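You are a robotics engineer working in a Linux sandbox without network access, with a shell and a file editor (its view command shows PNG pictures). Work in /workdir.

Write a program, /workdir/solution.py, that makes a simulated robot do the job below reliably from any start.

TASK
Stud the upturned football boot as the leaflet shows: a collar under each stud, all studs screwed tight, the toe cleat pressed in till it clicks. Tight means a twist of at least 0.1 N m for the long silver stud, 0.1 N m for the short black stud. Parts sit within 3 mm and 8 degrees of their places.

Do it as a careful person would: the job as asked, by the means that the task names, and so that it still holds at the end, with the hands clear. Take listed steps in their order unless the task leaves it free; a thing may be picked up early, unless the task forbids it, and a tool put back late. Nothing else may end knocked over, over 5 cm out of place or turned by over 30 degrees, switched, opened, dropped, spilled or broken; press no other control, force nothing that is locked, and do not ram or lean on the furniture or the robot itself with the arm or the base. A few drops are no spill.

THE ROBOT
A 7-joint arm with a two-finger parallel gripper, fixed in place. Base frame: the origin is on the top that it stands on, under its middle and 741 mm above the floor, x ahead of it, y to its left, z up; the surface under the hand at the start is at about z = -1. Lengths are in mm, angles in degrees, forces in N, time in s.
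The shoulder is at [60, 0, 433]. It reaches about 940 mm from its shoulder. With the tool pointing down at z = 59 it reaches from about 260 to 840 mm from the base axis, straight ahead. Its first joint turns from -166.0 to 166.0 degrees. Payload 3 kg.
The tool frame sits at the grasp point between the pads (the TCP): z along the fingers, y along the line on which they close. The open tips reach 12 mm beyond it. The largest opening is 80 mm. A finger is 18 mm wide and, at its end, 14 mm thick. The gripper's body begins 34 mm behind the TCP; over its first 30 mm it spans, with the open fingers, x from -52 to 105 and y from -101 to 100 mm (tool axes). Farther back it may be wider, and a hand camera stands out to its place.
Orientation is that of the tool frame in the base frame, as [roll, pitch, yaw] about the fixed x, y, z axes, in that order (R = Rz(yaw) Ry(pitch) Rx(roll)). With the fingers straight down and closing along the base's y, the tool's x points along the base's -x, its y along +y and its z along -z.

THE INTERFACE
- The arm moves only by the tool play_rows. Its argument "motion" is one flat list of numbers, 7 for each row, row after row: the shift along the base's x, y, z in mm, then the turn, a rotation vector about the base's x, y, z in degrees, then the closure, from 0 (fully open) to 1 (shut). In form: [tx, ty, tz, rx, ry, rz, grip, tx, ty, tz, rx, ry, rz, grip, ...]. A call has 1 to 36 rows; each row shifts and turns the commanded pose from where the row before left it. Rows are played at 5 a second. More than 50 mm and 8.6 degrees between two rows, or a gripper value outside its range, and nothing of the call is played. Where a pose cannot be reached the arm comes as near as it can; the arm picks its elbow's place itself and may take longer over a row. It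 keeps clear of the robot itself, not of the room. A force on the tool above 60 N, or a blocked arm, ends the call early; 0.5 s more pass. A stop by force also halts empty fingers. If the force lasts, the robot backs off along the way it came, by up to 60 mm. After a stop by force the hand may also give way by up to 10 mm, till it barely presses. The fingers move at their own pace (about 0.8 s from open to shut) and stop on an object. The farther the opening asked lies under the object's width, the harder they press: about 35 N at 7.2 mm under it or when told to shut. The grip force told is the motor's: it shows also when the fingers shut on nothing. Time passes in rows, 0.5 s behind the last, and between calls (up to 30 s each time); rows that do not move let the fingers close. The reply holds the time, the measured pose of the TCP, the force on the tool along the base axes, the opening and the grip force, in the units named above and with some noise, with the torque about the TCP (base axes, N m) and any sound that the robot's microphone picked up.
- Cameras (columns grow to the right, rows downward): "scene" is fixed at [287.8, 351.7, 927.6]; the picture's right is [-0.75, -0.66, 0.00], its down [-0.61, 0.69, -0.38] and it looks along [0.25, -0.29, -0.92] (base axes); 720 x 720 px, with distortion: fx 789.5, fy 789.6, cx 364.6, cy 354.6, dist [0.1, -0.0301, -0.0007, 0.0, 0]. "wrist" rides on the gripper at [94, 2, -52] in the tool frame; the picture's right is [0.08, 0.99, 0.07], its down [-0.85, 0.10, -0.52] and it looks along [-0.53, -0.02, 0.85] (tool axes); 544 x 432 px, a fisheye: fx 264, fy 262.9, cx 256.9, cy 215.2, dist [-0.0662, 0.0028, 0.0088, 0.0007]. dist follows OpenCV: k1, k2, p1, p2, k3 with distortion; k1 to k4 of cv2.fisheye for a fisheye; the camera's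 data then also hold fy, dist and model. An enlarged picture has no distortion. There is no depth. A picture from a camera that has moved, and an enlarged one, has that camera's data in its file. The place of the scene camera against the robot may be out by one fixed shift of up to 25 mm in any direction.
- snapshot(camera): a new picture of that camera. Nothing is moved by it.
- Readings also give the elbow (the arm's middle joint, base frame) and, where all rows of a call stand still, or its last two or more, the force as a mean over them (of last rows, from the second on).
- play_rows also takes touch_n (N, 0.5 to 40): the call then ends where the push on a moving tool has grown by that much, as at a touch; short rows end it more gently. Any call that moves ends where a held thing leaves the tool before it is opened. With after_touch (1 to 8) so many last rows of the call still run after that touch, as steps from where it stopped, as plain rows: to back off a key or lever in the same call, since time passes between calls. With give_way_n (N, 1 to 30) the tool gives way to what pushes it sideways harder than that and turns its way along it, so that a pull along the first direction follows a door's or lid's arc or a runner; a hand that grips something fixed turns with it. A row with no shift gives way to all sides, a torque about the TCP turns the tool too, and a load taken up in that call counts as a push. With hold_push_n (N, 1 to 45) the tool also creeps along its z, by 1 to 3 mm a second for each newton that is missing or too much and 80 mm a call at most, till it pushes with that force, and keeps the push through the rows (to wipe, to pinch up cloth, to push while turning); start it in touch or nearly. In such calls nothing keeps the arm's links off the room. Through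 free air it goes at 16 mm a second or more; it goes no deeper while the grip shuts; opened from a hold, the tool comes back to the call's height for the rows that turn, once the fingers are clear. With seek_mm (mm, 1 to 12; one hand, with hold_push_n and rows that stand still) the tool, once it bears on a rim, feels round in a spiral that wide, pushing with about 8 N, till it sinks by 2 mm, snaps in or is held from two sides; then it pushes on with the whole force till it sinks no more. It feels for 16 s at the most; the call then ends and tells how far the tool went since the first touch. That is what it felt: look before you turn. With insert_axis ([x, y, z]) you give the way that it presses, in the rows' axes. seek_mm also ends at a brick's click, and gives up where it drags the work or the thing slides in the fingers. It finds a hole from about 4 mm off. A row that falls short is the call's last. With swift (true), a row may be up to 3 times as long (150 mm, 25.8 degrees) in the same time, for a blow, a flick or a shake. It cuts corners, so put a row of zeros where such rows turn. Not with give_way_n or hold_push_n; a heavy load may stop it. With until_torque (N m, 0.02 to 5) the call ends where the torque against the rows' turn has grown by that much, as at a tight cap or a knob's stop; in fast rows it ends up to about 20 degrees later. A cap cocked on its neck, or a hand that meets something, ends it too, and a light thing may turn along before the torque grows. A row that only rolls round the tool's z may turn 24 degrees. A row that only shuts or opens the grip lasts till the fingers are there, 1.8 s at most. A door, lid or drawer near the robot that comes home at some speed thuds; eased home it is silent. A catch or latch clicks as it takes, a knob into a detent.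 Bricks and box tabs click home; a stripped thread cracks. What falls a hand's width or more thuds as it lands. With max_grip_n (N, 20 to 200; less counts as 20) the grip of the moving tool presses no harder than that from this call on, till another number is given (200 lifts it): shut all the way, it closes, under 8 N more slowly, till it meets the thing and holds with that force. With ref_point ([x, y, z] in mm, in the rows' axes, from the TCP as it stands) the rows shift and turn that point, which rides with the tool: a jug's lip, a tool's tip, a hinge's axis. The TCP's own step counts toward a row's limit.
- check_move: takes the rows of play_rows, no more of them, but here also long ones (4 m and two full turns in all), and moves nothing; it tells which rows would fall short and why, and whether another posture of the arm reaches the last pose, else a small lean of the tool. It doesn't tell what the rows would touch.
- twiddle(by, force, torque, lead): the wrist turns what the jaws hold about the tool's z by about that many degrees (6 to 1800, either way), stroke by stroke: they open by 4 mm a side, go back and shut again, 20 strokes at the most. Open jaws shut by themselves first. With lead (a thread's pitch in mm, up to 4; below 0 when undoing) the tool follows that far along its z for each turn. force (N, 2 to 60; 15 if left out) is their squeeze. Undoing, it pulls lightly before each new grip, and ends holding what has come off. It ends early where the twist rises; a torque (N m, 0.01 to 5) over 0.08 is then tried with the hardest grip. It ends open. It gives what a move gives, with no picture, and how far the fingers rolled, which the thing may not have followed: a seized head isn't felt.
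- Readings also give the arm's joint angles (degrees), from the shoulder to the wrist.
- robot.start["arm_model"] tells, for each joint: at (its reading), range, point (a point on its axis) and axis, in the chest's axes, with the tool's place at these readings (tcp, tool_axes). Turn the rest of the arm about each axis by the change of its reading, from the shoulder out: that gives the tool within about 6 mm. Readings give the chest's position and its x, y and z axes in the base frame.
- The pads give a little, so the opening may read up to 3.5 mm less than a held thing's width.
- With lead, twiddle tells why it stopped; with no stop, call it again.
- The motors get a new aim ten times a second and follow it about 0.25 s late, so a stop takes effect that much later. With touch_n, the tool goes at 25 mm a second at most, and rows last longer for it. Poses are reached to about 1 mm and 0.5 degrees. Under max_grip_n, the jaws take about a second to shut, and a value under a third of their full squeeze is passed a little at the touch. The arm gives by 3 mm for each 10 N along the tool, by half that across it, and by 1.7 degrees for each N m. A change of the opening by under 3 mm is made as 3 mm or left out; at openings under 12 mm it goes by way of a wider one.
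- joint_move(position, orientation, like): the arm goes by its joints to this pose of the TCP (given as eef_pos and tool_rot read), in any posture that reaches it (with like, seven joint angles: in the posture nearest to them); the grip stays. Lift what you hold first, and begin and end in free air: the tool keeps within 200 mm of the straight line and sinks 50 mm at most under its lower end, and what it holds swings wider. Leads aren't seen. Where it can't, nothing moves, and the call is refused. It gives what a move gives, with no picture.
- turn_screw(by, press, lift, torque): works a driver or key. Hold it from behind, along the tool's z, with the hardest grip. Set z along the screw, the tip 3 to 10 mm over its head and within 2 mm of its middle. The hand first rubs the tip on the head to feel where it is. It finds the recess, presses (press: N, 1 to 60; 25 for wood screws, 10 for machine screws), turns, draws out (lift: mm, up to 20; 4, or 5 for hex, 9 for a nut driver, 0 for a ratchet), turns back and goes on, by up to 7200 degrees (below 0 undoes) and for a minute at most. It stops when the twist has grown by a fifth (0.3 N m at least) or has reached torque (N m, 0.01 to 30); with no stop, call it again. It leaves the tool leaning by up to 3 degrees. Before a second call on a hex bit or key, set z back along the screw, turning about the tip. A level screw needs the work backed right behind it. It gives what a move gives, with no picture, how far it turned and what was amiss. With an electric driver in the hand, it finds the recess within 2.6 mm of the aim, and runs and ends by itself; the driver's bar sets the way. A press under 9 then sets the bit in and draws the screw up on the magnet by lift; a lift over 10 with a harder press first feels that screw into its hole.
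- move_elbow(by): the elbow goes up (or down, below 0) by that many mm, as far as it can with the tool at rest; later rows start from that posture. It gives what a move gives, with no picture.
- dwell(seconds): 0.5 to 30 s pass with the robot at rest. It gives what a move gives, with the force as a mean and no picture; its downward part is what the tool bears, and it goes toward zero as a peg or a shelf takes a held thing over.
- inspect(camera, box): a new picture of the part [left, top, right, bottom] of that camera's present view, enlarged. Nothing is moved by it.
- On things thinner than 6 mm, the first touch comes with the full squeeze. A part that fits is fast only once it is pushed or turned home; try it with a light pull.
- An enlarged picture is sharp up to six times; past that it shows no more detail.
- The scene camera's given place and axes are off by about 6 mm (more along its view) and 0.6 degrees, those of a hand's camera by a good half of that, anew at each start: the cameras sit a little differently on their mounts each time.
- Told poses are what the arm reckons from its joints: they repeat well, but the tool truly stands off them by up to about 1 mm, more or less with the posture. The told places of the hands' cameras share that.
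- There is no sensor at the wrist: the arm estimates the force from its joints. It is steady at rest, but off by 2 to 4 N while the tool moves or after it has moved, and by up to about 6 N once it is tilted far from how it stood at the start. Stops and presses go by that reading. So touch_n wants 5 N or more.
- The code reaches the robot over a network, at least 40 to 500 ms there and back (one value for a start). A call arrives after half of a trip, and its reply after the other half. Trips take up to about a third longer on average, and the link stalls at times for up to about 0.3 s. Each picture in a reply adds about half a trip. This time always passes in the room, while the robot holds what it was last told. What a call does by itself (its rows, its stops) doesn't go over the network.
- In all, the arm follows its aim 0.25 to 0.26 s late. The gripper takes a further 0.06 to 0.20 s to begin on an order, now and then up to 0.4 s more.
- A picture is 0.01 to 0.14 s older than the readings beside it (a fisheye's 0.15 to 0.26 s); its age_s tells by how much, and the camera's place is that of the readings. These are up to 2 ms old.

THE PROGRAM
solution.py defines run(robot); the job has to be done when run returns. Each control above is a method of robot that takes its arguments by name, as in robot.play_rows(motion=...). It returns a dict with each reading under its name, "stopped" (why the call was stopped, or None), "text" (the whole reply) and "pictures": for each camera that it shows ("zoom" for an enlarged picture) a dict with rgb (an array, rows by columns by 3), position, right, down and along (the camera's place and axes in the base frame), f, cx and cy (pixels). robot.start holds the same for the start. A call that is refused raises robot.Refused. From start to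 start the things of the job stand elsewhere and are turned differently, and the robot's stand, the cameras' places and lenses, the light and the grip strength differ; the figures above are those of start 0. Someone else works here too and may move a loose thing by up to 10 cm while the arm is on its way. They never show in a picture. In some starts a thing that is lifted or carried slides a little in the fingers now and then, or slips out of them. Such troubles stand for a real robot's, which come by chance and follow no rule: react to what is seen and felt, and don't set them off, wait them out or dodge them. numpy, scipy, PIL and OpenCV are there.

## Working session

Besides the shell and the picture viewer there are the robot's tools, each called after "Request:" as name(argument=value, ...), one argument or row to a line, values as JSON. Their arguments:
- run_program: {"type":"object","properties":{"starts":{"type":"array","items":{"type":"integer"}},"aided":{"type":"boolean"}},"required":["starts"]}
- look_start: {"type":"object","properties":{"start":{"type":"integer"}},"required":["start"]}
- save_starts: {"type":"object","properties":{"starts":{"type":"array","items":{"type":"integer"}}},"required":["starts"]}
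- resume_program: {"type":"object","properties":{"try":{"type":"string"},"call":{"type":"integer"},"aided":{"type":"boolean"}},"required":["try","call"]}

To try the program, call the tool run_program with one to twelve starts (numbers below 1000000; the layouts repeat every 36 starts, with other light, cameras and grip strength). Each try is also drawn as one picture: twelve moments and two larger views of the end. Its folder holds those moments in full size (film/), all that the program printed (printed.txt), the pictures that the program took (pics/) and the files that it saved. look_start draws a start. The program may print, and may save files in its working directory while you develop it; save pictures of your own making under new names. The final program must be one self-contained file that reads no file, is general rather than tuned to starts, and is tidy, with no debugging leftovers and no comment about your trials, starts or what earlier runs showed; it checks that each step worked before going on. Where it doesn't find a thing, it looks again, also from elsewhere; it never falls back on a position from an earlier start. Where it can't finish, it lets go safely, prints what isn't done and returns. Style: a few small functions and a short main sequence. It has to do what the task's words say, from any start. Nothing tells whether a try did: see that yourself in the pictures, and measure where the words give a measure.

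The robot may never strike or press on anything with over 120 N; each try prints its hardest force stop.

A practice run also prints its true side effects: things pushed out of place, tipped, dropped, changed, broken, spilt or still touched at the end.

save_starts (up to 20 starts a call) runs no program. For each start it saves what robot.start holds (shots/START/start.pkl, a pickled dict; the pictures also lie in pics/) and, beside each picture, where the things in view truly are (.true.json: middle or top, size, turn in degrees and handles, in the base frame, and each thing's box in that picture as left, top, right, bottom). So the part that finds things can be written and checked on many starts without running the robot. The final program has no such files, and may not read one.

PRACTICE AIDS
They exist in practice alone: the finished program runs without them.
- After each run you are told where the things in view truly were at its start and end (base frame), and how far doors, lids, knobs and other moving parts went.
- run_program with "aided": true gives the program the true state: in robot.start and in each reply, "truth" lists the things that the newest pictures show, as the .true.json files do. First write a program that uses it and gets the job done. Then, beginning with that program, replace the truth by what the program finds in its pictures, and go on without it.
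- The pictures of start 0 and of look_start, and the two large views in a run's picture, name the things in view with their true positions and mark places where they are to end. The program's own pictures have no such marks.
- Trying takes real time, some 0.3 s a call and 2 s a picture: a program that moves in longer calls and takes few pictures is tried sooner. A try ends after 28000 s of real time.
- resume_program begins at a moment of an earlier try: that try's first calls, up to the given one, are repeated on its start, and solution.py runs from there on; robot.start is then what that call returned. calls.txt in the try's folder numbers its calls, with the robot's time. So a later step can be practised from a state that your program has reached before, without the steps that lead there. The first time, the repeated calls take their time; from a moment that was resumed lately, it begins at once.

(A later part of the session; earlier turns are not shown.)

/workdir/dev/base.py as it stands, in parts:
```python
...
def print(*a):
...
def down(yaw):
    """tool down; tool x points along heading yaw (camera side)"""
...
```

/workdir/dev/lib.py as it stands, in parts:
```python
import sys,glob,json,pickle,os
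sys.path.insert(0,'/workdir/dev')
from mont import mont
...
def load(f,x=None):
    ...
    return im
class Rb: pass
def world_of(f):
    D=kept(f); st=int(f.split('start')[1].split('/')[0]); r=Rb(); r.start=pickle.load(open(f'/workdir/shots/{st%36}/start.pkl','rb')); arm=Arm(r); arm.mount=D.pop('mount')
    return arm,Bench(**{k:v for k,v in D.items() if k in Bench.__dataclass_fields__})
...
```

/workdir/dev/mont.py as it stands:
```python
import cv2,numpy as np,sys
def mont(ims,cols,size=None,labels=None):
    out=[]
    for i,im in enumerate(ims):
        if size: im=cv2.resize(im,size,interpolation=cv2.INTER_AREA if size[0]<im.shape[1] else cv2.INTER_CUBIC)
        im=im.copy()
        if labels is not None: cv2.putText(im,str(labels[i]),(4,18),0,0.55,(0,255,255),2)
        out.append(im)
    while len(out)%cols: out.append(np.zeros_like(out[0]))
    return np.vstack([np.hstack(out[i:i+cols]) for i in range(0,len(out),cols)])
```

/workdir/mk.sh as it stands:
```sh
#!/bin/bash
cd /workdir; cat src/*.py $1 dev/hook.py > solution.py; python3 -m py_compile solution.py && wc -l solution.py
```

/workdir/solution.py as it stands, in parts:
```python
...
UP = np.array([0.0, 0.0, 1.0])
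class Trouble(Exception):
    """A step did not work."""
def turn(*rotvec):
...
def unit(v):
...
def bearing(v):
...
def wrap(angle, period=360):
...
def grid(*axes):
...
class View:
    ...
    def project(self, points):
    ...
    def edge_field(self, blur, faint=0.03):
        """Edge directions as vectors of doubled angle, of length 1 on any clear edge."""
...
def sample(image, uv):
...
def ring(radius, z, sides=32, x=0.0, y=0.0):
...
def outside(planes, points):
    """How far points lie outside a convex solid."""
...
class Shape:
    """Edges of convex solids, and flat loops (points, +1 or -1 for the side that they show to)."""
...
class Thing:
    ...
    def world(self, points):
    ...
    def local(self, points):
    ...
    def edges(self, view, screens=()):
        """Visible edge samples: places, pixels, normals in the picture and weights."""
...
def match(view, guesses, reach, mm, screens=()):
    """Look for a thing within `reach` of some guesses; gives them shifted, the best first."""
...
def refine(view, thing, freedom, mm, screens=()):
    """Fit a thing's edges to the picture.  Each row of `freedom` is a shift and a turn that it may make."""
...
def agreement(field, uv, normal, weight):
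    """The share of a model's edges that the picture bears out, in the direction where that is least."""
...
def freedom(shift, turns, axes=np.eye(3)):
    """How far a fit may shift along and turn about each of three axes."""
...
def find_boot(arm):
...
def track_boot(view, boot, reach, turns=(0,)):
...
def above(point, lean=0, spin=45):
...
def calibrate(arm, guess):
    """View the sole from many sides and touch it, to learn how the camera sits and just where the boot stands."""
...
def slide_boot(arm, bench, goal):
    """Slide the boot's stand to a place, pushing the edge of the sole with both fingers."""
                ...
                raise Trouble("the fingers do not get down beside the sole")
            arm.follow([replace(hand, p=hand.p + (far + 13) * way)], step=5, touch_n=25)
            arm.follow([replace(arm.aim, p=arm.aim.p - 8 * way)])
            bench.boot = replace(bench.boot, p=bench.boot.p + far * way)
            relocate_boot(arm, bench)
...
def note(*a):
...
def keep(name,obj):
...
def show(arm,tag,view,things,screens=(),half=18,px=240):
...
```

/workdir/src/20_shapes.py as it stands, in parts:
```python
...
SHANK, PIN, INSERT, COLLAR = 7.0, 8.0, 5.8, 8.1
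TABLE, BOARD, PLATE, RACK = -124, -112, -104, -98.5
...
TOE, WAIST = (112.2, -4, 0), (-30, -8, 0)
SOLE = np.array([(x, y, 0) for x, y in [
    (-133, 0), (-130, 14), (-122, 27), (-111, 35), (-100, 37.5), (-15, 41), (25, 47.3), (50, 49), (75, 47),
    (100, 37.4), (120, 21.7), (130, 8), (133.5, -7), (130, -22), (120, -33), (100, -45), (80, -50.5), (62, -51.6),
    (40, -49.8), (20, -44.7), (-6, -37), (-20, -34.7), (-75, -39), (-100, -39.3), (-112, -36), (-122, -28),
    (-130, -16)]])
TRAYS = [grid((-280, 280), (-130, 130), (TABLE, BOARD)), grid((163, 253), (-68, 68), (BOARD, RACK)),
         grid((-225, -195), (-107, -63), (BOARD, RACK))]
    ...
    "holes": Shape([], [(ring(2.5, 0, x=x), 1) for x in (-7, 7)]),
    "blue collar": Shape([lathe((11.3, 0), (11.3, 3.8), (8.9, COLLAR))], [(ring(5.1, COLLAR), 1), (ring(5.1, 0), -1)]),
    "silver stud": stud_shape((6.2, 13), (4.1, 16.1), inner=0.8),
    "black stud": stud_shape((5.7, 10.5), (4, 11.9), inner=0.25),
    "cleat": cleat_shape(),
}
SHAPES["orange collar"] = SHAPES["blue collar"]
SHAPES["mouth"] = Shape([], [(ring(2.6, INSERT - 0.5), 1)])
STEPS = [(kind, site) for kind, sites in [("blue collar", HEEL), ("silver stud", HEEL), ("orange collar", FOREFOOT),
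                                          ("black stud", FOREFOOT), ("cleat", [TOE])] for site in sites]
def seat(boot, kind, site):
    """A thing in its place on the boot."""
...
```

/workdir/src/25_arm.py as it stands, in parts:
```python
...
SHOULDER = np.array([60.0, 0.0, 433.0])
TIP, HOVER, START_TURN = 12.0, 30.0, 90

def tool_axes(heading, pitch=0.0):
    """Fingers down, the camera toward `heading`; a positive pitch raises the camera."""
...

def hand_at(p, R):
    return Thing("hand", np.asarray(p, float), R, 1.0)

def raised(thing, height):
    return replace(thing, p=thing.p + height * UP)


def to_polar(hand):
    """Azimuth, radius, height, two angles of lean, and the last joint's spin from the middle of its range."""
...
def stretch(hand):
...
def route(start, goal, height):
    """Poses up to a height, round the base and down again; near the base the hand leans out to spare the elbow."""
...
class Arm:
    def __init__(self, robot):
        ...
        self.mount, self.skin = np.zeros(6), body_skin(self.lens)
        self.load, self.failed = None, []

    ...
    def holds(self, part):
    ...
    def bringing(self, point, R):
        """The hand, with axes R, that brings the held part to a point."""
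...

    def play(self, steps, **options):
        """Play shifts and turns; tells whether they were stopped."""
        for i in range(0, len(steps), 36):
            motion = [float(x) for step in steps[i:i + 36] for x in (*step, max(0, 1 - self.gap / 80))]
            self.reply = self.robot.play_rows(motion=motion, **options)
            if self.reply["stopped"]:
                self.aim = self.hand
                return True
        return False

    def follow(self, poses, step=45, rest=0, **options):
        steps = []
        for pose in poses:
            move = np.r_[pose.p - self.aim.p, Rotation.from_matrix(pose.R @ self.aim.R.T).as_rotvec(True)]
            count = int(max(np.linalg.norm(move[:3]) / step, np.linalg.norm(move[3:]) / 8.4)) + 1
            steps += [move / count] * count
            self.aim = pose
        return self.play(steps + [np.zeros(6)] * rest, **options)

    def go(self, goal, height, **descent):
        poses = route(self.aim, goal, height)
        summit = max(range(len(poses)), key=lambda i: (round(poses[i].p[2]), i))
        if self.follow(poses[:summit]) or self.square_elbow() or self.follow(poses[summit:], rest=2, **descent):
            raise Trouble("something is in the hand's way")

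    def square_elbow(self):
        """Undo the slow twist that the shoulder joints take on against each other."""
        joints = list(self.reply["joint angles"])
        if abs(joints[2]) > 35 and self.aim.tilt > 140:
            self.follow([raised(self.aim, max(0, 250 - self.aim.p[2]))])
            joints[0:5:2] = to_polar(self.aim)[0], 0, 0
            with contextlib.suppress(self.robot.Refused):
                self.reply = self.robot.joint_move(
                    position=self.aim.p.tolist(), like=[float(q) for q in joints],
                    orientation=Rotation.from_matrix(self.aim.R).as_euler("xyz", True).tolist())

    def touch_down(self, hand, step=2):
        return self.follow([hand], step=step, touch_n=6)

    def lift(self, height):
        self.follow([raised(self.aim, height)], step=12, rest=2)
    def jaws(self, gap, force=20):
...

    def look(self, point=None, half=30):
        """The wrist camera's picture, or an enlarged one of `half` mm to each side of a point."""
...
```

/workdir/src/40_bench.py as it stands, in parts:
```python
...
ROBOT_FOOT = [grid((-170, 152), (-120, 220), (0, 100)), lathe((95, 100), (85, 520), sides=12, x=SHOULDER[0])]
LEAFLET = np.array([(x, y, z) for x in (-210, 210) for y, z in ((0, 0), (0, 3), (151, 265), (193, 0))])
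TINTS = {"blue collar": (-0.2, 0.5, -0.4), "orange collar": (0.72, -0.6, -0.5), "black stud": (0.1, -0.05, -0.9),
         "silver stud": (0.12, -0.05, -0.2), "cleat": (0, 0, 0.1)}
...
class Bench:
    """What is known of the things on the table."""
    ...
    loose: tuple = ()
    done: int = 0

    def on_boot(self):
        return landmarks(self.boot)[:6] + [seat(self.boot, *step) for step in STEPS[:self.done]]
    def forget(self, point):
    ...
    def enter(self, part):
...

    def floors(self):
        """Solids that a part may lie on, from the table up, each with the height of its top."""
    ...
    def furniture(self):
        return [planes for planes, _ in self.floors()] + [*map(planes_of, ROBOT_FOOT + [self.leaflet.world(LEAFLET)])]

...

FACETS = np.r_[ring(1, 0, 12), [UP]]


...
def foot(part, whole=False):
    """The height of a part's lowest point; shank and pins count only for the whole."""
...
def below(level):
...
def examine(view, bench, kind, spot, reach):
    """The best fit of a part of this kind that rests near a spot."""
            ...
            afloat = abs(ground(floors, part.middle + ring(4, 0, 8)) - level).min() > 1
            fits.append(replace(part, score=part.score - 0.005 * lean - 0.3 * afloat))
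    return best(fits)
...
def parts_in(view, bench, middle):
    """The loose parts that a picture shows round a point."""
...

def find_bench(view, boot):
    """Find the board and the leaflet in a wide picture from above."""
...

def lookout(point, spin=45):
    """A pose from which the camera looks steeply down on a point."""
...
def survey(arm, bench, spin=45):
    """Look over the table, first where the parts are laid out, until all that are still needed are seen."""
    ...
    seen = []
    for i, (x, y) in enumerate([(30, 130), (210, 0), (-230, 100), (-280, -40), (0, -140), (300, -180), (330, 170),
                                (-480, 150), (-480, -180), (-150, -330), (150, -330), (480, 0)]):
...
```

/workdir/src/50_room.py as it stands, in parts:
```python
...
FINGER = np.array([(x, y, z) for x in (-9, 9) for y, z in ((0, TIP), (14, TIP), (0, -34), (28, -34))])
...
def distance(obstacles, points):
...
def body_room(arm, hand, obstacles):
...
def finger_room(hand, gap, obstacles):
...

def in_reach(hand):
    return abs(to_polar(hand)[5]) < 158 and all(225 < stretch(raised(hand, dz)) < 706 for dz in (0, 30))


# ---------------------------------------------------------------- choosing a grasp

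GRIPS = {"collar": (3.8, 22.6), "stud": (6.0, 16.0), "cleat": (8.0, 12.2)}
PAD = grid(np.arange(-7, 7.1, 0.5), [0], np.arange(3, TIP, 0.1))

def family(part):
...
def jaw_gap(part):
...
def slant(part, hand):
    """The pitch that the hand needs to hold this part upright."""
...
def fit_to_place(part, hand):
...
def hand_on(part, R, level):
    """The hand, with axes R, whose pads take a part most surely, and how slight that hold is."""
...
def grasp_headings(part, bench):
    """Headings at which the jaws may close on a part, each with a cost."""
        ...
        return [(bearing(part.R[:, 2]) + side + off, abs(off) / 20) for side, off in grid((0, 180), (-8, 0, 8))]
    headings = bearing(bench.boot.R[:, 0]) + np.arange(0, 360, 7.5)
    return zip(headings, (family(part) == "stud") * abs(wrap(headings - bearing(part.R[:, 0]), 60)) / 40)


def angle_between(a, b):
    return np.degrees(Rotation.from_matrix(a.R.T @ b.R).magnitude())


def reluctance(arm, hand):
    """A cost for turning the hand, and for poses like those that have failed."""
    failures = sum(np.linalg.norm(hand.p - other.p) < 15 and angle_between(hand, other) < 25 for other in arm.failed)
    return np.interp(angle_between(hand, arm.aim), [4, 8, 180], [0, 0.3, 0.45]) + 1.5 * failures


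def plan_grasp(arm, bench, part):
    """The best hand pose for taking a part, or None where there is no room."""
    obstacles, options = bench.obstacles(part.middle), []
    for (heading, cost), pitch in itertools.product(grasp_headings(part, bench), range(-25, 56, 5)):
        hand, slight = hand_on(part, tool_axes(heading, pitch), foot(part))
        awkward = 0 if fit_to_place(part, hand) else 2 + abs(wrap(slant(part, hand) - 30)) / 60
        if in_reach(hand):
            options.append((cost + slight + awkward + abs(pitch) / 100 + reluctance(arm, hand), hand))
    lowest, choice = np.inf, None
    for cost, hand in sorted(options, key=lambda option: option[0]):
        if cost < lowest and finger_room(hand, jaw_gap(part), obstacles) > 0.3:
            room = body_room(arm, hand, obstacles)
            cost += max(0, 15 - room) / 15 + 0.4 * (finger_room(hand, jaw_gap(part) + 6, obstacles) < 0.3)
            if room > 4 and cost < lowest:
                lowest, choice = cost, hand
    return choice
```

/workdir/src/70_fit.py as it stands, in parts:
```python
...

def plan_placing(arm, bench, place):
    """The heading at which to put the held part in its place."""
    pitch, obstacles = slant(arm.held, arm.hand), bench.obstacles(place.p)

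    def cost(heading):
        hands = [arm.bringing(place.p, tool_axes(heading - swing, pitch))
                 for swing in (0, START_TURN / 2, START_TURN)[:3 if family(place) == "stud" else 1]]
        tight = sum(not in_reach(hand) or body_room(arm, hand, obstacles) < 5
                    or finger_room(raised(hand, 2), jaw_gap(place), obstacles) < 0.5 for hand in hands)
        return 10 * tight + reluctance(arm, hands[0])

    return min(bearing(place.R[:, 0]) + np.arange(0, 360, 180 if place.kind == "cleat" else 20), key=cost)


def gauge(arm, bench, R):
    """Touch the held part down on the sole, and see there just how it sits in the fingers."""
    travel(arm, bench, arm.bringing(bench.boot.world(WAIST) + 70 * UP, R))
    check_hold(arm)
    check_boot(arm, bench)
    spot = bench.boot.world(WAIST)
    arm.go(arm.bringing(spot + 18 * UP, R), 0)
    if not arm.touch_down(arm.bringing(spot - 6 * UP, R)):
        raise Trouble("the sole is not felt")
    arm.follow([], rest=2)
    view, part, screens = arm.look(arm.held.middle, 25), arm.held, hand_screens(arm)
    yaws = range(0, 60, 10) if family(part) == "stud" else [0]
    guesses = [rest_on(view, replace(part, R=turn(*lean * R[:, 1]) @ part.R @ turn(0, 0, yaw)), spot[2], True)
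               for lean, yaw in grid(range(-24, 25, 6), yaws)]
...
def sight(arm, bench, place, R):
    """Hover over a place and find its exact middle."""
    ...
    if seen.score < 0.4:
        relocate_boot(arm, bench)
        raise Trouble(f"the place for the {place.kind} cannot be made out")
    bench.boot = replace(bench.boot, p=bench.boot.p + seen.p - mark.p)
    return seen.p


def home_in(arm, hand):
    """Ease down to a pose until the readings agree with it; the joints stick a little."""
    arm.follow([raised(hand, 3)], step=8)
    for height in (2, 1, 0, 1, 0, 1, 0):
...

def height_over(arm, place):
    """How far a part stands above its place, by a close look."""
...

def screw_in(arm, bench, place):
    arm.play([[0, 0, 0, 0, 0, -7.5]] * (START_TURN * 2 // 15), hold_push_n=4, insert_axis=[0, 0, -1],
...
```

```bash
cd /workdir && cp -r src dev/src_ctx3 && python3 - <<'EOF'
import re
def sub(f,a,b,n=1):
    s=open(f).read(); assert a in s,(f,a); open(f,'w').write(s.replace(a,b,n))
def between(f,a,b,new):
    s=open(f).read(); i=s.index(a); j=s.index(b,i) if b else len(s); open(f,'w').write(s[:i]+new+s[j:])
open('dev/ed.py','w').write('''def sub(f,a,b,n=1):
    f='/workdir/src/'+f; s=open(f).read(); assert a in s,(f,a); open(f,'w').write(s.replace(a,b,n))
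def between(f,a,b,new):
    f='/workdir/src/'+f; s=open(f).read(); i=s.index(a); j=s.index(b,i) if b else len(s); open(f,'w').write(s[:i]+new+s[j:])
''')
sub('src/20_shapes.py','SHAPES["mouth"] = Shape([], [(ring(2.6, INSERT - 0.5), 1)])\n','')
f='src/25_arm.py'
sub(f,'''def hand_at(p, R):''','''def attitude(hand):
    """Heading and pitch."""
    return bearing(hand.R[:, 1]) + 90, bearing([-hand.R[2, 2], hand.R[2, 0]])


def hand_at(p, R):''')
sub(f,'''def to_polar(hand):''','''def motion_between(a, b):
    """The shift and the turn that lead from one pose to another."""
    return np.r_[b.p - a.p, Rotation.from_matrix(b.R @ a.R.T).as_rotvec(True)]


def to_polar(hand):''')
between(f,'    def play(self, steps','    def square_elbow','''    def play(self, steps, **options):
        """Play shifts and turns; tells whether they were stopped."""
        for i in range(0, len(steps), 36):
            self.reply = self.robot.play_rows(motion=self.rows(steps[i:i + 36]), **options)
            self.sounds += str(self.reply.get("heard", ""))
            if self.reply["stopped"]:
                self.aim = self.hand
                return True
        return False

    def rows(self, steps):
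        return [float(x) for step in steps for x in (*step, max(0, 1 - self.gap / 80))]

    def follow(self, poses, step=45, rest=0, **options):
        steps = []
        for pose in poses:
            move = motion_between(self.aim, pose)
            count = int(max(np.linalg.norm(move[:3]) / step, np.linalg.norm(move[3:]) / 8.4)) + 1
            steps += [move / count] * count
            self.aim = pose
        stopped = self.play(steps + [np.zeros(6)] * rest, **options)
        drift = 0.3 * motion_between(self.aim, self.hand)
        self.aim = hand_at(self.aim.p + drift[:3], turn(*drift[3:]) @ self.aim.R)
        return stopped

    def reaches(self, goal):
        """Whether the joints allow the way to a pose; only one that leans far is in doubt."""
        poses = [self.aim, *route(self.aim, goal, 230)[::-4][::-1]]
        steps = list(map(motion_between, poses, poses[1:]))
        return goal.tilt > 148 or "would fall short" not in self.robot.check_move(motion=self.rows(steps))

    def go(self, goal, height, **descent):
        poses = route(self.aim, goal, height)
        summit = max(range(len(poses)), key=lambda i: (round(poses[i].p[2]), i))
        if self.follow(poses[:summit]) or self.square_elbow() or self.follow(poses[summit:], rest=2, **descent):
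            raise Trouble("the hand is stopped on its way")

''')
between(f,'    def touch_down(self','    def lift','''    def touch_down(self, hand, step=2, force=6):
        """Go straight down toward a pose; tells whether something was met."""
        met = self.follow([hand], step=step, touch_n=force)
        if met and np.hypot(*(self.hand.p - hand.p)[:2]) < 2:
            self.aim = raised(hand, self.hand.p[2] - hand.p[2])
        return met

''')
sub(f,'self.load, self.failed = None, []','self.load, self.failed, self.sounds = None, [], ""')

f='src/40_bench.py'
sub(f,'''    done: int = 0
''','''    done: int = 0
    board_follows: bool = False
''')
sub(f,'''        return [planes for planes, _ in self.floors()] + [*map(planes_of, ROBOT_FOOT + [self.leaflet.world(LEAFLET)])]''',
'''        solids = [*ROBOT_FOOT, self.leaflet.world(LEAFLET), self.leaflet.world(WALL)]
        return [planes for planes, _ in self.floors()] + list(map(planes_of, solids))''')
sub(f,'TINTS = {','WALL = grid((-1500, 1500), (170, 900), (0, 1500))\nTINTS = {')
sub(f,'''            fits.append(replace(part, score=part.score - 0.005 * lean - 0.3 * afloat))''',
'''            sunk = distance([planes for planes, top in floors if top > level] or below(level), part.world(CORE)) < -1
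            fits.append(replace(part, score=part.score - 0.005 * lean - 0.3 * (afloat or sunk)))''')
sub(f,'FACETS = np.r_[ring(1, 0, 12), [UP]]','''FACETS = np.r_[ring(1, 0, 12), [UP]]
CORE = ring(8, 4, 12)''')
between(f,'def find_bench','def lookout','''def find_board(view, board):
    turned = [replace(board, R=turn(0, 0, yaw) @ board.R) for yaw in range(-10, 11, 2)]
    return refine(view, match(view, turned, 80, 2.5)[0], freedom([3, 3, 0], [0, 0, 1]), 1.2)


def find_leaflet(view, board):
    guesses = [Thing("leaflet", board.world([0, 0, TABLE]) + board.R @ [x, y, 0], turn(0, 0, yaw) @ board.R, 1.0)
               for x, y, yaw in grid(range(-120, 121, 6), range(135, 220, 5), range(-8, 9, 2))]
    patch = view.patch(board.world([0, 200, TABLE]), 420, 3)
    field = patch.edge_field(1.2, 0.1)
    leaflet = max(guesses, key=lambda guess: agreement(field, *guess.edges(patch)[1:]))
    return refine(view, leaflet, freedom([3, 3, 0], [0, 0, 1]), 1.0)


def find_bench(arm, boot):
    arm.go(lookout(boot.world([30, 130, BOARD])), 330)
    view = arm.look()
    board = find_board(view, replace(boot, kind="board"))
    white = np.median(sample(view.rgb, view.project(boot.world(SOLE * 0.5))[None])[0], axis=0)
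    return Bench(boot, board, find_leaflet(view, board), white, boot.p)


def relocate_boot(arm, bench):
    for height, spin, reach in (130, 45, 40), (220, -45, 120), (220, 135, 160):
        travel(arm, bench, above(bench.boot.p + height * UP, 0, spin))
        seen = track_boot(arm.look(), bench.boot, reach, range(-reach // 3, reach // 3, 3))
        note('relocate', seen, bench.boot.local(seen.p))
        if seen.score > 0.5:
            view = arm.look(seen.p, 160)
            bench.boot = track_boot(view, seen, 10)
            return view
    raise Trouble("the boot is nowhere to be seen")


def relocate_board(arm, bench):
    """Find the board anew; the parts that lie on it have gone along with it."""
    travel(arm, bench, lookout(bench.boot.world([30, 130, BOARD])))
    old, new = bench.board, find_board(arm.look(), replace(bench.board, p=bench.boot.p))
    note('board', new, old.local(new.p))
    if new.score > 0.5 and np.abs(new.world(TRAYS[0]) - old.world(TRAYS[0])).max() > 4:
        bench.board, bench.board_follows = new, np.linalg.norm(new.p - old.p) > 10
        bench.loose = [replace(part, p=new.world(old.local(part.p)), R=new.R @ old.R.T @ part.R)
                       if old.local(part.middle)[2] > BOARD else part for part in bench.loose]


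''')
between(f,'''    for i, (x, y) in enumerate([(30, 130)''','        seen +=','''    for i, (x, y) in enumerate([(30, 130), (210, 0), (-230, 100), (-280, -40), (0, -140), (300, -180), (330, 100),
                                (-450, 100), (-450, -180), (-150, -330), (150, -330), (480, -40)]):
        spot = bench.board.world([x, y, BOARD])
        travel(arm, bench, lookout(spot, spin))
''')

f='src/50_room.py'
between(f,'def in_reach','# ---------------------------------------------------------------- choosing a grasp','''def in_reach(hand):
    outward, spin = to_polar(hand)[4:]
    return outward < 45 and abs(spin) < 158 and all(225 < stretch(raised(hand, dz)) < 713 for dz in (0, HOVER))


''')
sub(f,'''    headings = bearing(bench.boot.R[:, 0]) + np.arange(0, 360, 7.5)
    return zip(headings, (family(part) == "stud") * abs(wrap(headings - bearing(part.R[:, 0]), 60)) / 40)''',
'''    return [(bearing(bench.boot.R[:, 0]) + off, 0) for off in np.arange(0, 360, 7.5)]''')
between(f,'def angle_between',None,'''def angle_between(a, b):
    return np.degrees(np.arccos(np.clip((np.sum(a.R * b.R) - 1) / 2, -1, 1)))


def reluctance(arm, hand):
    """A cost for turning the hand, for stretching the arm, and for poses like those that have failed."""
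    failures = sum(np.linalg.norm(hand.p - other.p) < 15 and angle_between(hand, other) < 25 for other in arm.failed)
    return (np.interp(angle_between(hand, arm.aim), [4, 8, 180], [0, 0.3, 0.45])
            + max(0, stretch(hand) - 690) / 20 + 1.5 * failures)


def cheapest(arm, options, gap, obstacles):
    """The pose, among (cost, pose) options, that costs least once the room round it is counted in."""
    lowest, choice = np.inf, None
    for cost, hand in sorted(((cost + reluctance(arm, hand), hand) for cost, hand in options), key=lambda o: o[0]):
        if cost < lowest and in_reach(hand) and finger_room(hand, gap, obstacles) > 0.3:
            room = body_room(arm, hand, obstacles)
            cost += max(0, 15 - room) / 15 + 0.4 * (finger_room(hand, gap + 6, obstacles) < 0.3)
            if room > 4 and cost < lowest and arm.reaches(hand):
                lowest, choice = cost, hand
    return choice


def grasps(bench, part):
    """Hand poses that take a part, each with a cost; the dearest are those that call for a second grasp."""
    for (heading, cost), pitch in itertools.product(grasp_headings(part, bench), PITCHES):
        if part.tilt > 8 or -30 < pitch < 60:
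            hand, slight = hand_on(part, tool_axes(heading, pitch), foot(part))
            awkward = 0 if fit_to_place(part, hand) else 2 + abs(wrap(slant(part, hand) - 10)) / 60
            yield cost + slight + awkward + (abs(pitch) + abs(slant(part, hand))) / 200, hand


def plan_grasp(arm, bench, part, options=None):
    """The best hand pose for taking a part, or None where there is no room."""
    return cheapest(arm, options or grasps(bench, part), jaw_gap(part), bench.obstacles(part.middle))
''')
sub(f,'PAD = grid(','PITCHES = range(-65, 91, 5)\nPAD = grid(')
EOF
cat > src/60_fetch.py <<'EOF'


# ---------------------------------------------------------------- fetching a part

def travel(arm, bench, goal):
    """Go to a pose by the lowest clear route; where room is scarce, feel the way down."""
    furniture = bench.furniture()
    for height in range(195, 400, 30):
        if all(body_room(arm, hand, furniture[:-1]) > 20
               for hand in route(arm.aim, goal, height) if hand.p[2] > height - 1):
            break
    arm.go(goal, height, **({"touch_n": 9} if body_room(arm, goal, furniture) < 10 else {}))


def slide_boot(arm, bench, goal):
    """Slide the boot's stand toward a place, pushing the edge of the sole with both fingers."""
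    for x, y, facing, most in (0, 43.5, 97, 60), (0, -42.4, -100, 30), (125, 0, 13, 45), (-125.5, 0, 180, 45):
        edge = bench.boot.world([x, y, 0])
        way = unit(bench.boot.p - edge)
        far = min((goal - bench.boot.p) @ way, most)
        if far > 7:
            heading = bearing(bench.boot.R[:, 0]) + facing
            hand = max((hand_at(edge - 22 * way, tool_axes(heading + side)) for side in (0, 180)),
                       key=lambda hand: (in_reach(hand), body_room(arm, hand, bench.furniture())))
            arm.gap = 44
            travel(arm, bench, raised(hand, 50))
            if arm.touch_down(hand, 5):
                raise Trouble("the fingers do not get down beside the sole")
            arm.follow([replace(hand, p=hand.p + (far + 13) * way)], step=5, touch_n=25)
            arm.follow([replace(arm.aim, p=arm.aim.p - 8 * way)])
            bench.boot = replace(bench.boot, p=bench.boot.p + far * way)
            relocate_boot(arm, bench)


def make_room(arm, bench, part):
    """Slide the boot a little way aside so that the hand gets at a part."""
    options = list(grasps(bench, part))
    places = bench.home + grid((-40, -20, 0, 15), (-70, -55, -42, -28, 0, 25, 42), [0]) @ bench.board.R.T
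    for place in sorted(places, key=lambda place: np.abs(bench.boot.local(place)) @ [2, 1, 0]):
        along = (place - bench.boot.p) * bench.board_follows
        moved = replace(bench, boot=replace(bench.boot, p=place), board=shifted(bench.board, along),
                        loose=[shifted(other, along * bench.carries(other)) for other in bench.loose])
        along *= bench.carries(part)
        if (np.abs(bench.boot.local(place)).max() > 8 and moved.boot_has_room()
                and plan_grasp(arm, moved, shifted(part, along), [(c, shifted(hand, along)) for c, hand in options])):
            note('make_room', bench.boot.local(place), bench.board_follows)
            slide_boot(arm, bench, place)
            return relocate_board(arm, bench)
    bench.forget(part.middle)
    raise Trouble(f"there is no room to take the {part.kind}")


def hovering(hand):
    """The pose over a grasp from which the camera sees the part."""
    heading, pitch = attitude(hand)
    return hand_at(hand.p + HOVER * UP, tool_axes(heading, pitch if pitch > -28 else 0))


def look_closely(arm, bench, part, reach=12):
    bench.forget(part.middle)
    view = arm.look(part.middle, 33 + reach)
    part = examine(view, bench, part.kind, part.middle, reach)
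    note('seen', part, bench.boot.local(part.middle)); show(arm, 'seen', view, [part], half=24)
    if part.score < 0.45:
        raise Trouble(f"the {part.kind} is not where it was")
    bench.enter(part)
    return part


def approach(arm, bench, part):
    """Come over a part and look at it closely; gives the part as seen and the hand that takes it, if any."""
    hand = plan_grasp(arm, bench, part)
    for _ in range(4):
        if hand is None:
            return part, None
        note('plan', part, 'heading', wrap(attitude(hand)[0] - bearing(bench.boot.R[:, 0])), 'pitch', attitude(hand)[1], 'slant', slant(part, hand), 'room', body_room(arm, hand, bench.obstacles(part.middle)))
        arm.gap = jaw_gap(part)
        with arm.attempt(hand):
            travel(arm, bench, hovering(hand))
            part = look_closely(arm, bench, part)
        planned, hand = hand, plan_grasp(arm, bench, part)
        if hand and angle_between(hand, planned) < 16 and np.linalg.norm(hand.p - planned.p) < 10:
            break
    return part, hand


def check_hold(arm):
    if not -5 < arm.opening - GRIPS[family(arm.load)][1] * arm.load.scale < 2:
        raise Trouble(f"the {arm.load.kind} is not held properly")


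def let_go(arm):
    """Open the jaws and draw back; gives the part as it was left."""
    part, arm.load = arm.held, None
    arm.jaws(jaw_gap(part))
    arm.lift(HOVER)
    arm.aim = arm.hand
    return part


def take(arm, bench, part, hand):
    with arm.attempt(hand):
        if angle_between(hand, arm.aim) > 16:
            travel(arm, bench, raised(hand, HOVER))
        arm.follow([raised(hand, 22)])
        arm.touch_down(raised(hand, 4), 5) or arm.touch_down(hand, 1.5)
        note('take', arm.hand.p - hand.p)
        if arm.hand.p[2] > hand.p[2] + 2.5:
            raise Trouble(f"the fingers do not get down round the {part.kind}")
        arm.jaws(0, 35 if part.kind == "cleat" else 20)
        arm.holds(part)
        try:
            check_hold(arm)
        except Trouble:
            let_go(arm)
            raise
        bench.forget(part.middle)
        arm.lift(HOVER)
        check_hold(arm)


def layings(arm, bench):
    """Hand poses that lay the held part on the sole, each with a cost.

    A collar should come down the right way up; another part on its side, its head to the open side of the boot.
    """
    spot = bench.boot.world(WAIST)
    side = bearing(bench.boot.R[:, 0]) - 90 - 15 * np.sign(bench.boot.local(SHOULDER)[0])
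    for heading, pitch in grid(range(0, 360, 15), PITCHES):
        R = tool_axes(side + heading, pitch)
        part = replace(arm.load, R=R @ arm.load.R)
        part = shifted(part, spot - part.middle)
        hand = arm.bringing(part.p, R)
        lowest = min(foot(part, True), hand.world(FINGER)[:, 2].min() - 0.5)
        if family(part) == "collar":
            cost = np.interp(part.tilt, [0, 45, 55, 62, 120, 180], [0, 0.6, 1.5, 9, 9, 3])
        else:
            cost = abs(part.tilt - 90) / 60 + abs(wrap(bearing(part.R[:, 2]) - side)) / 30
        yield cost + abs(pitch) / 100, raised(hand, spot[2] - lowest)


def set_down(arm, bench):
    """Lay the held part on the sole, where the hand can come at it from the side, and see how it lies."""
    hand = cheapest(arm, layings(arm, bench), jaw_gap(arm.load), bench.obstacles(bench.boot.world(WAIST)))
    if hand is None:
        raise Trouble("there is no room on the sole")
    note('set_down', 'heading', wrap(attitude(hand)[0] - bearing(bench.boot.R[:, 0])), 'pitch', attitude(hand)[1], 'slant', slant(arm.held, arm.hand))
    arm.failed.append(hand)
    travel(arm, bench, raised(hand, 25))
    arm.touch_down(raised(hand, 4), 5) or arm.touch_down(raised(hand, -8))
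    part = let_go(arm)
    travel(arm, bench, above(part.middle + 60 * UP))
    return look_closely(arm, bench, raised(part, bench.boot.p[2] + 6 - part.middle[2]), 22)


def choose(arm, bench, kind):
    """The part of a kind to take next: one on the sole, or else a well-seen one that the hand gets at."""
    for spin in (None, 45, 135, -45):
        if spin:
            survey(arm, bench, spin)
        parts = sorted((part for part in bench.loose if part.kind == kind), key=lambda part: -part.score)
        parts = [part for part in parts if part.middle[2] > bench.boot.p[2]] or parts
        if parts:
            return next((part for part in parts if plan_grasp(arm, bench, part)), parts[0])
    raise Trouble(f"no {kind} is to be seen")


def fetch(arm, bench, kind):
    """Get a part of this kind into the fingers in such a way that it can be fitted."""
    for _ in range(7):
        part, hand = approach(arm, bench, choose(arm, bench, kind))
        if hand is None:
            make_room(arm, bench, part)
            continue
        take(arm, bench, part, hand)
        if fit_to_place(part, hand):
            return
        set_down(arm, bench)
    raise Trouble(f"no good hold on the {kind} is found")
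EOF
python3 - <<'EOF'
import sys; sys.path.insert(0,'/workdir/dev')
from ed import *
sub('25_arm.py','''def raised(thing, height):
    return replace(thing, p=thing.p + height * UP)''','''def shifted(thing, shift):
    return replace(thing, p=thing.p + shift)


def raised(thing, height):
    return shifted(thing, height * UP)''')
sub('60_fetch.py','replace(hand, p=hand.p + (far + 13) * way)','shifted(hand, (far + 13) * way)')
sub('60_fetch.py','replace(arm.aim, p=arm.aim.p - 8 * way)','shifted(arm.aim, -8 * way)')
sub('60_fetch.py','replace(bench.boot, p=bench.boot.p + far * way)','shifted(bench.boot, far * way)')
sub('40_bench.py','''    def floors(self):''','''    def carries(self, part):
        return self.board.local(part.middle)[2] > BOARD

    def boot_has_room(self):
        """Whether the stand is on the board and clear of loose parts, and the board clear of the leaflet."""
        return (all(outside(self.floors()[4][0], part.p) > 14 for part in self.loose)
                and abs(self.board.local(self.boot.p)[1]) < 65
                and self.leaflet.local(self.board.world(TRAYS[0] * [0.75, 1, 1]))[:, 1].max() < -2)

    def floors(self):''')
sub('40_bench.py','if old.local(part.middle)[2] > BOARD else part','if bench.carries(part) else part')
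f='70_fit.py'
between(f,'def plan_placing','    arm.follow([], rest=2)','''def plan_placing(arm, bench, place):
    """The heading at which to put the held part in its place."""
    pitch, obstacles = slant(arm.held, arm.hand), bench.obstacles(place.p)
    stand = bench.boot.world(WAIST) + (place.p[2] - foot(place, True)) * UP
    options = []
    for heading in bearing(place.R[:, 0]) + np.arange(0, 360, 180 if place.kind == "cleat" else 15):
        swings = (0, START_TURN / 2, START_TURN) if family(place) == "stud" else [0]
        hands = [arm.bringing(stand, tool_axes(heading, max(0, pitch))),
                 *(arm.bringing(place.p, tool_axes(heading - swing, pitch)) for swing in swings)]
        faults = sum(not in_reach(hand) or body_room(arm, hand, obstacles) < 5
                     or finger_room(raised(hand, 2), jaw_gap(place), obstacles) < 0.5 for hand in hands)
        options.append((10 * faults + reluctance(arm, hands[1]), heading, hands))
    for cost, heading, hands in sorted(options):
        if all(map(arm.reaches, hands[1:])):
            note('placing', wrap(heading - bearing(bench.boot.R[:, 0])), pitch, cost)
            return heading
    raise Trouble(f"the arm cannot bring the {place.kind} to its place")


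def gauge(arm, bench, R):
    """Touch the held part down on the sole, and see there just how it sits in the fingers."""
    spot = bench.boot.world(WAIST)
    travel(arm, bench, arm.bringing(spot + 36 * UP, R))
    check_hold(arm)
    if arm.touch_down(arm.bringing(spot + 14 * UP, R), 5) or not arm.touch_down(arm.bringing(spot - 6 * UP, R)):
        raise Trouble("the sole is not felt where it should be")
''')
sub(f,'''        relocate_boot(arm, bench)
        raise Trouble(f"the place for the {place.kind} cannot be made out")
    bench.boot = replace(bench.boot, p=bench.boot.p + seen.p - mark.p)
''','''        raise Trouble(f"the place for the {place.kind} cannot be made out")
    held = refine(view, match(view, [arm.held], 5, 0.3, screens[:2])[0], freedom([1, 1, 0], [0, 0, 0]), 0.12, screens[:2])
    slid = np.linalg.norm(np.cross(held.p - arm.held.p, unit(held.p - view.pos)))
    note('slid', slid, held.score)
    if slid > 1:
        raise Trouble(f"the {place.kind} has slid in the fingers")
    bench.boot = shifted(bench.boot, seen.p - mark.p)
''')
between(f,'def home_in','def height_over','''def home_in(arm, hand, tolerance):
    """Ease down to a pose until the readings agree with it; the joints stick a little."""
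    arm.follow([raised(hand, 3)], step=8)
    for height in (1, 0, 1, 0, 1, 0):
        arm.follow([raised(hand, height)])
        if np.hypot(*(arm.hand.p - hand.p)[:2]) < tolerance:
            break


def offer(arm, bench, place):
    """Lower the held part until it has entered its place."""
    heading = plan_placing(arm, bench, place)
    rim, sink, tolerance = {"collar": (INSERT, 3, 0.35), "stud": (15.5, 0, 0.6), "cleat": (PIN, 1, 0.35)}[family(place)]
    with arm.attempt(arm.bringing(place.p, tool_axes(heading, slant(arm.held, arm.hand)))):
        looking = tool_axes(heading, max(0, slant(arm.held, arm.hand)))
        gauge(arm, bench, looking)
        middle = sight(arm, bench, place, looking)
        R = tool_axes(heading, slant(arm.held, arm.hand))
        for offset in (0, 0.8, -0.8):
            spot = middle + turn(0, 0, heading) @ [offset, 0, 0]
            home_in(arm, arm.bringing(spot + (rim * place.scale + 1.2) * UP, R), tolerance)
            check_hold(arm)
            before = (arm.held.p - middle) @ turn(0, 0, heading)
            arm.touch_down(arm.bringing(spot - 2 * UP, R), 1.2)
            note('offer', place.kind, offset, 'before', before, 'after', (arm.held.p - middle) @ turn(0, 0, heading), 'sunk', rim * place.scale - (arm.held.p - middle)[2])
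            check_hold(arm)
            if arm.held.p[2] - middle[2] < rim * place.scale - sink:
                return
        raise Trouble(f"the {place.kind} does not go in")


''')
between(f,'def screw_in',None,'''def drop_on(arm, bench, place):
    let_go(arm)
    if height_over(arm, place) > 2:
        raise Trouble(f"the {place.kind} does not lie flat")


def screw_in(arm, bench, place):
    """Start the thread with a light push, then turn the stud stroke by stroke until it is tight."""
    arm.play([[0, 0, 0, 0, 0, -7.5]] * (START_TURN * 2 // 15), hold_push_n=4, insert_axis=[0, 0, -1],
             ref_point=(arm.held.p - arm.hand.p).tolist())
    let_go(arm)
    hand = above(place.p + (TIP + 3.2) * UP, 0, 0)
    travel(arm, bench, raised(hand, HOVER))
    height_over(arm, place)
    for _ in range(7):
        arm.gap = jaw_gap(place)
        arm.follow([hand_at(hand.p + (arm.aim.p - hand.p) * UP, tool_axes(attitude(arm.aim)[0]))])
        arm.touch_down(replace(arm.aim, p=hand.p), 5)
        if arm.twiddle(900, TORQUE):
            arm.lift(HOVER)
            if height_over(arm, place) < 2:
                return
    raise Trouble(f"the {place.kind} does not come tight")


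def press_in(arm, bench, place):
    """Push the cleat in, first in the fingers and then, till it has clicked, from above."""
    arm.sounds = ""
    arm.follow([], rest=4, hold_push_n=20, seek_mm=3, insert_axis=[0, 0, -1])
    note('pressed', arm.held.p - place.p)
    let_go(arm)
    for force in (25, 33, 40, 45, None):
        if height_over(arm, place) < 1.5 and ("snap" in arm.sounds or "click" in arm.sounds):
            return
        if force:
            hand = hand_at(place.world(12 * UP) + TIP * UP, tool_axes(attitude(arm.aim)[0]))
            arm.gap = 0
            arm.follow([raised(hand, 20)], rest=4)
            arm.touch_down(raised(hand, -2))
            arm.follow([], rest=12, hold_push_n=force)
            arm.aim, arm.gap = arm.hand, jaw_gap(place)
            arm.lift(HOVER)
            arm.aim = arm.hand
    raise Trouble("the cleat does not click")


def fit_part(arm, bench, kind, site):
    if arm.load is None:
        fetch(arm, bench, kind)
    offer(arm, bench, seat(bench.boot, kind, site))
    place = seat(bench.boot, kind, site)
    {"collar": drop_on, "stud": screw_in, "cleat": press_in}[family(place)](arm, bench, place)
''')
sub('25_arm.py','''    def look(self, point''','''    def twiddle(self, by, torque):
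        """Turn what stands between the jaws; tells whether it has come tight."""
        self.reply = self.robot.twiddle(by=by, lead=0.8, force=30, torque=torque)
        self.aim = self.hand
        return "rose to the torque" in self.reply["text"]

    def look(self, point''')
sub('25_arm.py','TIP, HOVER, START_TURN = 12.0, 30.0, 90','TIP, HOVER, START_TURN, TORQUE = 12.0, 30.0, 90, 0.2')
EOF
cat > src/80_main.py <<'EOF'


# ---------------------------------------------------------------- the job

def recover(arm, bench, regrasp):
    """After a failed try, see where the boot stands and what has become of the part."""
    if arm.load and arm.opening < 3:
        arm.load, bench.loose = None, []
    view = relocate_boot(arm, bench)
    for part in parts_in(view, bench, bench.boot.p):
        if part.score > 0.5 and part.middle[2] > bench.boot.p[2]:
            note('stray', part)
            bench.enter(part)
    if arm.load and regrasp:
        set_down(arm, bench)


def persist(arm, bench, kind, site):
    for attempt in range(7):
        try:
            note('=====', kind, site, attempt)
            if attempt:
                recover(arm, bench, regrasp=attempt % 2 == 0)
            return fit_part(arm, bench, kind, site)
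        except Trouble as trouble:
            note('TROUBLE', trouble)
            last = trouble
    raise last


def clear_away(arm, bench):
    """Put down what is still held, slide the boot back if it is far from its place, and take the hand away."""
    with contextlib.suppress(Trouble):
        if arm.load and arm.opening > 3:
            set_down(arm, bench)
        for _ in range(3):
            if np.linalg.norm(bench.boot.p - bench.home) > 30:
                slide_boot(arm, bench, bench.home)
    with contextlib.suppress(Trouble):
        travel(arm, bench, above(bench.boot.p + 200 * UP))


def run(robot):
    arm, bench = Arm(robot), None
    try:
        bench = find_bench(arm, calibrate(arm, find_boot(arm)))
        note(bench.board, bench.leaflet)
        for kind, site in STEPS:
            persist(arm, bench, kind, site)
            bench.done += 1
            keep('state%02d_%d' % (bench.done, arm.robot.n), dict(bench.__dict__, mount=arm.mount, aim=arm.aim, gap=arm.gap))
    except (Trouble, robot.Refused) as trouble:
        left = collections.Counter(kind for kind, _ in STEPS[bench.done if bench else 0:])
        print(f"Not fitted: {', '.join(f'{count} x {kind}' for kind, count in left.items())} ({trouble}).")
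    if bench:
        clear_away(arm, bench)
EOF
./mk.sh; python3 -m pyflakes solution.py 2>/dev/null | head; grep -n "print(" dev/e8.py | head -3; grep -n "heard" dev/*.py | head -3
```

```text
1356 solution.py
5:        print([(t['centre'],t['yaw'],t['tilt'],t['foot_top_z']) for t in things(T,'silver')+things(T,'boot') if np.linalg.norm(np.array(t['centre'])-A.last['eef_pos'])<145])
```

```bash
cd /workdir && python3 - <<'EOF'
import sys; sys.path.insert(0,'/workdir/dev')
from ed import *
sub('25_arm.py','''self.sounds += str(self.reply.get("heard", ""))''','''self.sounds += self.reply["text"].partition("heard:")[2].partition("\\n")[0]''')
s=open('/workdir/dev/lib.py').read().replace('class Rb: pass','class Rb:\n    n=0\n    def check_move(s,**k): s.n+=1; return {}')
open('/workdir/dev/lib.py','w').write(s)
EOF
cat > dev/t_lay.py <<'EOF'
from lib import *
import time
arm,bench=world_of('/workdir/runs/015_start0/bench51.pkl'); s=bench.boot.scale; yaw=bearing(bench.boot.R[:,0])
def d(h,p): return f"h{wrap(attitude(h)[0]-yaw):.0f} p{attitude(h)[1]:.0f} slant {slant(p,h):.0f} room {body_room(arm,h,bench.obstacles(p.middle)):.0f} pad {h.local(p.world(GRIPS[family(p)][0]*UP)).round(1)}"
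for kind,tilt,done in(('silver stud',90,3),('black stud',90,8),('black stud',55,11),('orange collar',180,7),('blue collar',180,0),('cleat',90,12),('orange collar',52,7)):
    bench.done=done; t0=time.time()
    p=Thing(kind,bench.board.world([-100,-200,0]),turn(0,0,yaw+30)@turn(tilt,0,0),s); p=raised(p,bench.floors()[0][1]-foot(p))
    for i in range(4):
        h=plan_grasp(arm,bench,p); print(kind,'tilt',round(p.tilt),'take',d(h,p))
        arm.reply=dict(arm.reply,eef_pos=h.p,tool_rot=Rotation.from_matrix(h.R).as_euler('xyz',True)); arm.aim=h; arm.holds(p)
        if fit_to_place(p,h): plan_placing(arm,bench,seat(bench.boot,*STEPS[done])); break
        h=cheapest(arm,layings(arm,bench),jaw_gap(p),bench.obstacles(bench.boot.world(WAIST)))
        arm.reply=dict(arm.reply,eef_pos=h.p,tool_rot=Rotation.from_matrix(h.R).as_euler('xyz',True)); arm.aim=h; p=arm.held
        print('   lay',d(h,p),'tilt',round(p.tilt),'drop',(foot(p,True)-bench.boot.p[2]).round(1))
        t=(0 if p.tilt<70 else 180) if 'collar' in kind else 90
        p=replace(p,R=turn(0,0,bearing(p.R[:,2])+90)@turn(t,0,0)); p=raised(p,bench.boot.p[2]-foot(p))
    print('  cpu',round(time.time()-t0,1),arm.robot.n)
EOF
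cd dev && OMP_NUM_THREADS=1 python3 t_lay.py
```

```text
silver stud tilt 90 take h-60 p-20 slant 70 room 19 pad [1.  0.  8.4]
   lay h-105 p-20 slant 70 room 20 pad [ 1.  -0.   8.4] tilt 90 drop 0.0
silver stud tilt 90 take h83 p85 slant -5 room 8 pad [-3.5 -0.   8.2]
placing 90.00 -5.00 0.37
  cpu 0.7 2
black stud tilt 90 take h-60 p-20 slant 70 room 19 pad [1.  0.  8.4]
   lay h-105 p-20 slant 70 room 17 pad [ 1.  -0.   8.4] tilt 90 drop 0.0
black stud tilt 90 take h83 p85 slant -5 room 8 pad [-3.5 -0.   8.2]
placing 90.00 -5.00 0.37
  cpu 0.8 4
black stud tilt 55 take h120 p30 slant -25 room 19 pad [ 2.5 -0.   9.7]
placing 120.00 -25.00 0.34
  cpu 0.6 6
orange collar tilt 180 take h120 p0 slant -180 room 26 pad [0.  0.  8.8]
   lay h120 p0 slant -180 room 24 pad [0.  0.  8.8] tilt 180 drop 0.0
orange collar tilt 180 take h120 p0 slant -180 room 24 pad [0.  0.  8.8]
   lay h120 p0 slant -180 room 24 pad [0.  0.  8.8] tilt 180 drop 0.0
orange collar tilt 180 take h120 p0 slant -180 room 24 pad [0.  0.  8.8]
   lay h120 p0 slant -180 room 24 pad [0.  0.  8.8] tilt 180 drop 0.0
orange collar tilt 180 take h120 p0 slant -180 room 24 pad [0.  0.  8.8]
   lay h120 p0 slant -180 room 24 pad [0.  0.  8.8] tilt 180 drop 0.0
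  cpu 3.8 9
blue collar tilt 180 take h120 p0 slant -180 room 26 pad [0.  0.  8.8]
   lay h120 p0 slant -180 room 28 pad [0.  0.  8.8] tilt 180 drop 0.0
blue collar tilt 180 take h120 p0 slant -180 room 28 pad [0.  0.  8.8]
   lay h120 p0 slant -180 room 28 pad [0.  0.  8.8] tilt 180 drop 0.0
blue collar tilt 180 take h120 p0 slant -180 room 28 pad [0.  0.  8.8]
   lay h120 p0 slant -180 room 28 pad [0.  0.  8.8] tilt 180 drop 0.0
blue collar tilt 180 take h120 p0 slant -180 room 28 pad [0.  0.  8.8]
   lay h120 p0 slant -180 room 28 pad [0.  0.  8.8] tilt 180 drop 0.0
  cpu 2.9 12
cleat tilt 90 take h120 p0 slant -90 room 28 pad [0.  0.  7.1]
   lay h75 p0 slant -90 room 24 pad [0.  0.  7.1] tilt 90 drop 0.0
cleat tilt 90 take h83 p85 slant -5 room 9 pad [-4.5 -0.   7.1]
placing 90.00 -5.00 0.37
  cpu 0.5 14
orange collar tilt 52 take h120 p35 slant -17 room 14 pad [ 5.   0.  10.3]
placing 120.00 -17.00 0.34
  cpu 0.4 16
```

```bash
cd /workdir && python3 - <<'EOF'
import sys; sys.path.insert(0,'/workdir/dev')
from ed import *
sub('50_room.py','''            awkward = 0 if fit_to_place(part, hand) else 2 + abs(wrap(slant(part, hand) - 10)) / 60
            yield cost + slight + awkward + (abs(pitch) + abs(slant(part, hand))) / 200, hand''',
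'''            awkward = abs(wrap(slant(part, hand) - 10)) / 200
            if not fit_to_place(part, hand):
                awkward = 4 + 7 * awkward * (family(part) == "collar")
            yield cost + slight + awkward + abs(pitch) / 150, hand''')
EOF
cd dev && OMP_NUM_THREADS=1 python3 t_lay.py; cd ..; ./mk.sh
```

```text
silver stud tilt 90 take h-60 p0 slant 90 room 28 pad [0.  0.  5.9]
   lay h-105 p0 slant 90 room 24 pad [-0.  -0.   5.9] tilt 90 drop -0.0
silver stud tilt 90 take h83 p85 slant -5 room 8 pad [-3.5 -0.   8.2]
placing 90.00 -5.00 0.37
  cpu 0.7 2
black stud tilt 90 take h120 p0 slant -90 room 28 pad [0.  0.  5.9]
   lay h75 p0 slant -90 room 24 pad [0.  0.  5.9] tilt 90 drop -0.0
black stud tilt 90 take h83 p85 slant -5 room 8 pad [-3.5 -0.   8.2]
placing 90.00 -5.00 0.37
  cpu 0.8 4
black stud tilt 55 take h120 p30 slant -25 room 19 pad [ 2.5 -0.   9.7]
placing 120.00 -25.00 0.34
  cpu 0.6 6
orange collar tilt 180 take h120 p-15 slant 165 room 16 pad [ 4.  0. 10.]
   lay h120 p-15 slant 165 room 19 pad [ 4.  0. 10.] tilt 180 drop 0.0
orange collar tilt 180 take h120 p-15 slant 165 room 19 pad [ 4.  0. 10.]
   lay h120 p-15 slant 165 room 19 pad [ 4.  0. 10.] tilt 180 drop 0.0
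orange collar tilt 180 take h120 p-15 slant 165 room 19 pad [ 4.  0. 10.]
   lay h120 p-15 slant 165 room 19 pad [ 4.  0. 10.] tilt 180 drop 0.0
orange collar tilt 180 take h120 p-15 slant 165 room 19 pad [ 4.  0. 10.]
   lay h120 p-15 slant 165 room 19 pad [ 4.  0. 10.] tilt 180 drop 0.0
  cpu 10.1 9
blue collar tilt 180 take h120 p-15 slant 165 room 16 pad [ 4.  0. 10.]
   lay h120 p-15 slant 165 room 22 pad [ 4.  0. 10.] tilt 180 drop 0.0
blue collar tilt 180 take h120 p-15 slant 165 room 22 pad [ 4.  0. 10.]
   lay h120 p-15 slant 165 room 22 pad [ 4.  0. 10.] tilt 180 drop 0.0
blue collar tilt 180 take h120 p-15 slant 165 room 22 pad [ 4.  0. 10.]
   lay h120 p-15 slant 165 room 22 pad [ 4.  0. 10.] tilt 180 drop 0.0
blue collar tilt 180 take h120 p-15 slant 165 room 22 pad [ 4.  0. 10.]
   lay h120 p-15 slant 165 room 22 pad [ 4.  0. 10.] tilt 180 drop 0.0
  cpu 7.9 12
cleat tilt 90 take h120 p-10 slant -100 room 22 pad [-0.  -0.   8.6]
   lay h75 p-10 slant -100 room 21 pad [0.  0.  8.6] tilt 90 drop 0.0
cleat tilt 90 take h83 p85 slant -5 room 9 pad [-4.5 -0.   7.1]
placing 90.00 -5.00 0.37
  cpu 0.5 14
orange collar tilt 52 take h120 p35 slant -17 room 14 pad [ 5.   0.  10.3]
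placing 120.00 -17.00 0.34
  cpu 0.4 16
1358 solution.py
```

```bash
cd /workdir/dev && cat > /tmp/d.py <<'EOF'
import sys; sys.path.insert(0,'/workdir/dev')
from lib import *
arm,bench=world_of('/workdir/runs/015_start0/bench51.pkl'); s=bench.boot.scale; yaw=bearing(bench.boot.R[:,0])
p=Thing('blue collar',bench.boot.world(WAIST),turn(180,0,0),s); p=raised(p,bench.boot.p[2]-foot(p)); ob=bench.obstacles(p.middle)
for c,h in grasps(bench,p):
    hd=wrap(attitude(h)[0]-yaw); pi=attitude(h)[1]
    if abs(wrap(hd-82.5,180))<1 and pi*hd>0 and abs(pi)>29 and round(pi)%10==0: print(round(hd),round(pi),round(c,2),in_reach(h),finger_room(h,jaw_gap(p),ob).round(1),body_room(arm,h,ob).round(1),h.local(p.world(3.8*UP)).round(1))
EOF
python3 /tmp/d.py
```

```text
82 30 10.96 True 0.8 22.8 [-5.5  0.  10.3]
82 40 10.79 True 0.8 17.8 [-6.5  0.   9.9]
82 50 10.53 True 0.8 14.3 [-6.5 -0.  10. ]
82 60 10.23 True 0.8 12.6 [-6.5  0.   9.9]
82 70 9.87 True 0.8 8.8 [-6.5 -0.   9.5]
82 80 9.41 True 0.8 4.8 [-6.5  0.   7.6]
82 90 8.88 True 1.0 -0.3 [-6.  0.  3.]
-98 -60 9.53 True 0.8 -1.4 [ 6.5 -0.   9.9]
-98 -50 9.83 True 0.8 3.8 [ 6.5  0.  10. ]
-98 -40 10.09 True 0.8 7.9 [ 6.5 -0.   9.9]
-98 -30 10.26 True 0.8 14.8 [ 5.5 -0.  10.3]
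```

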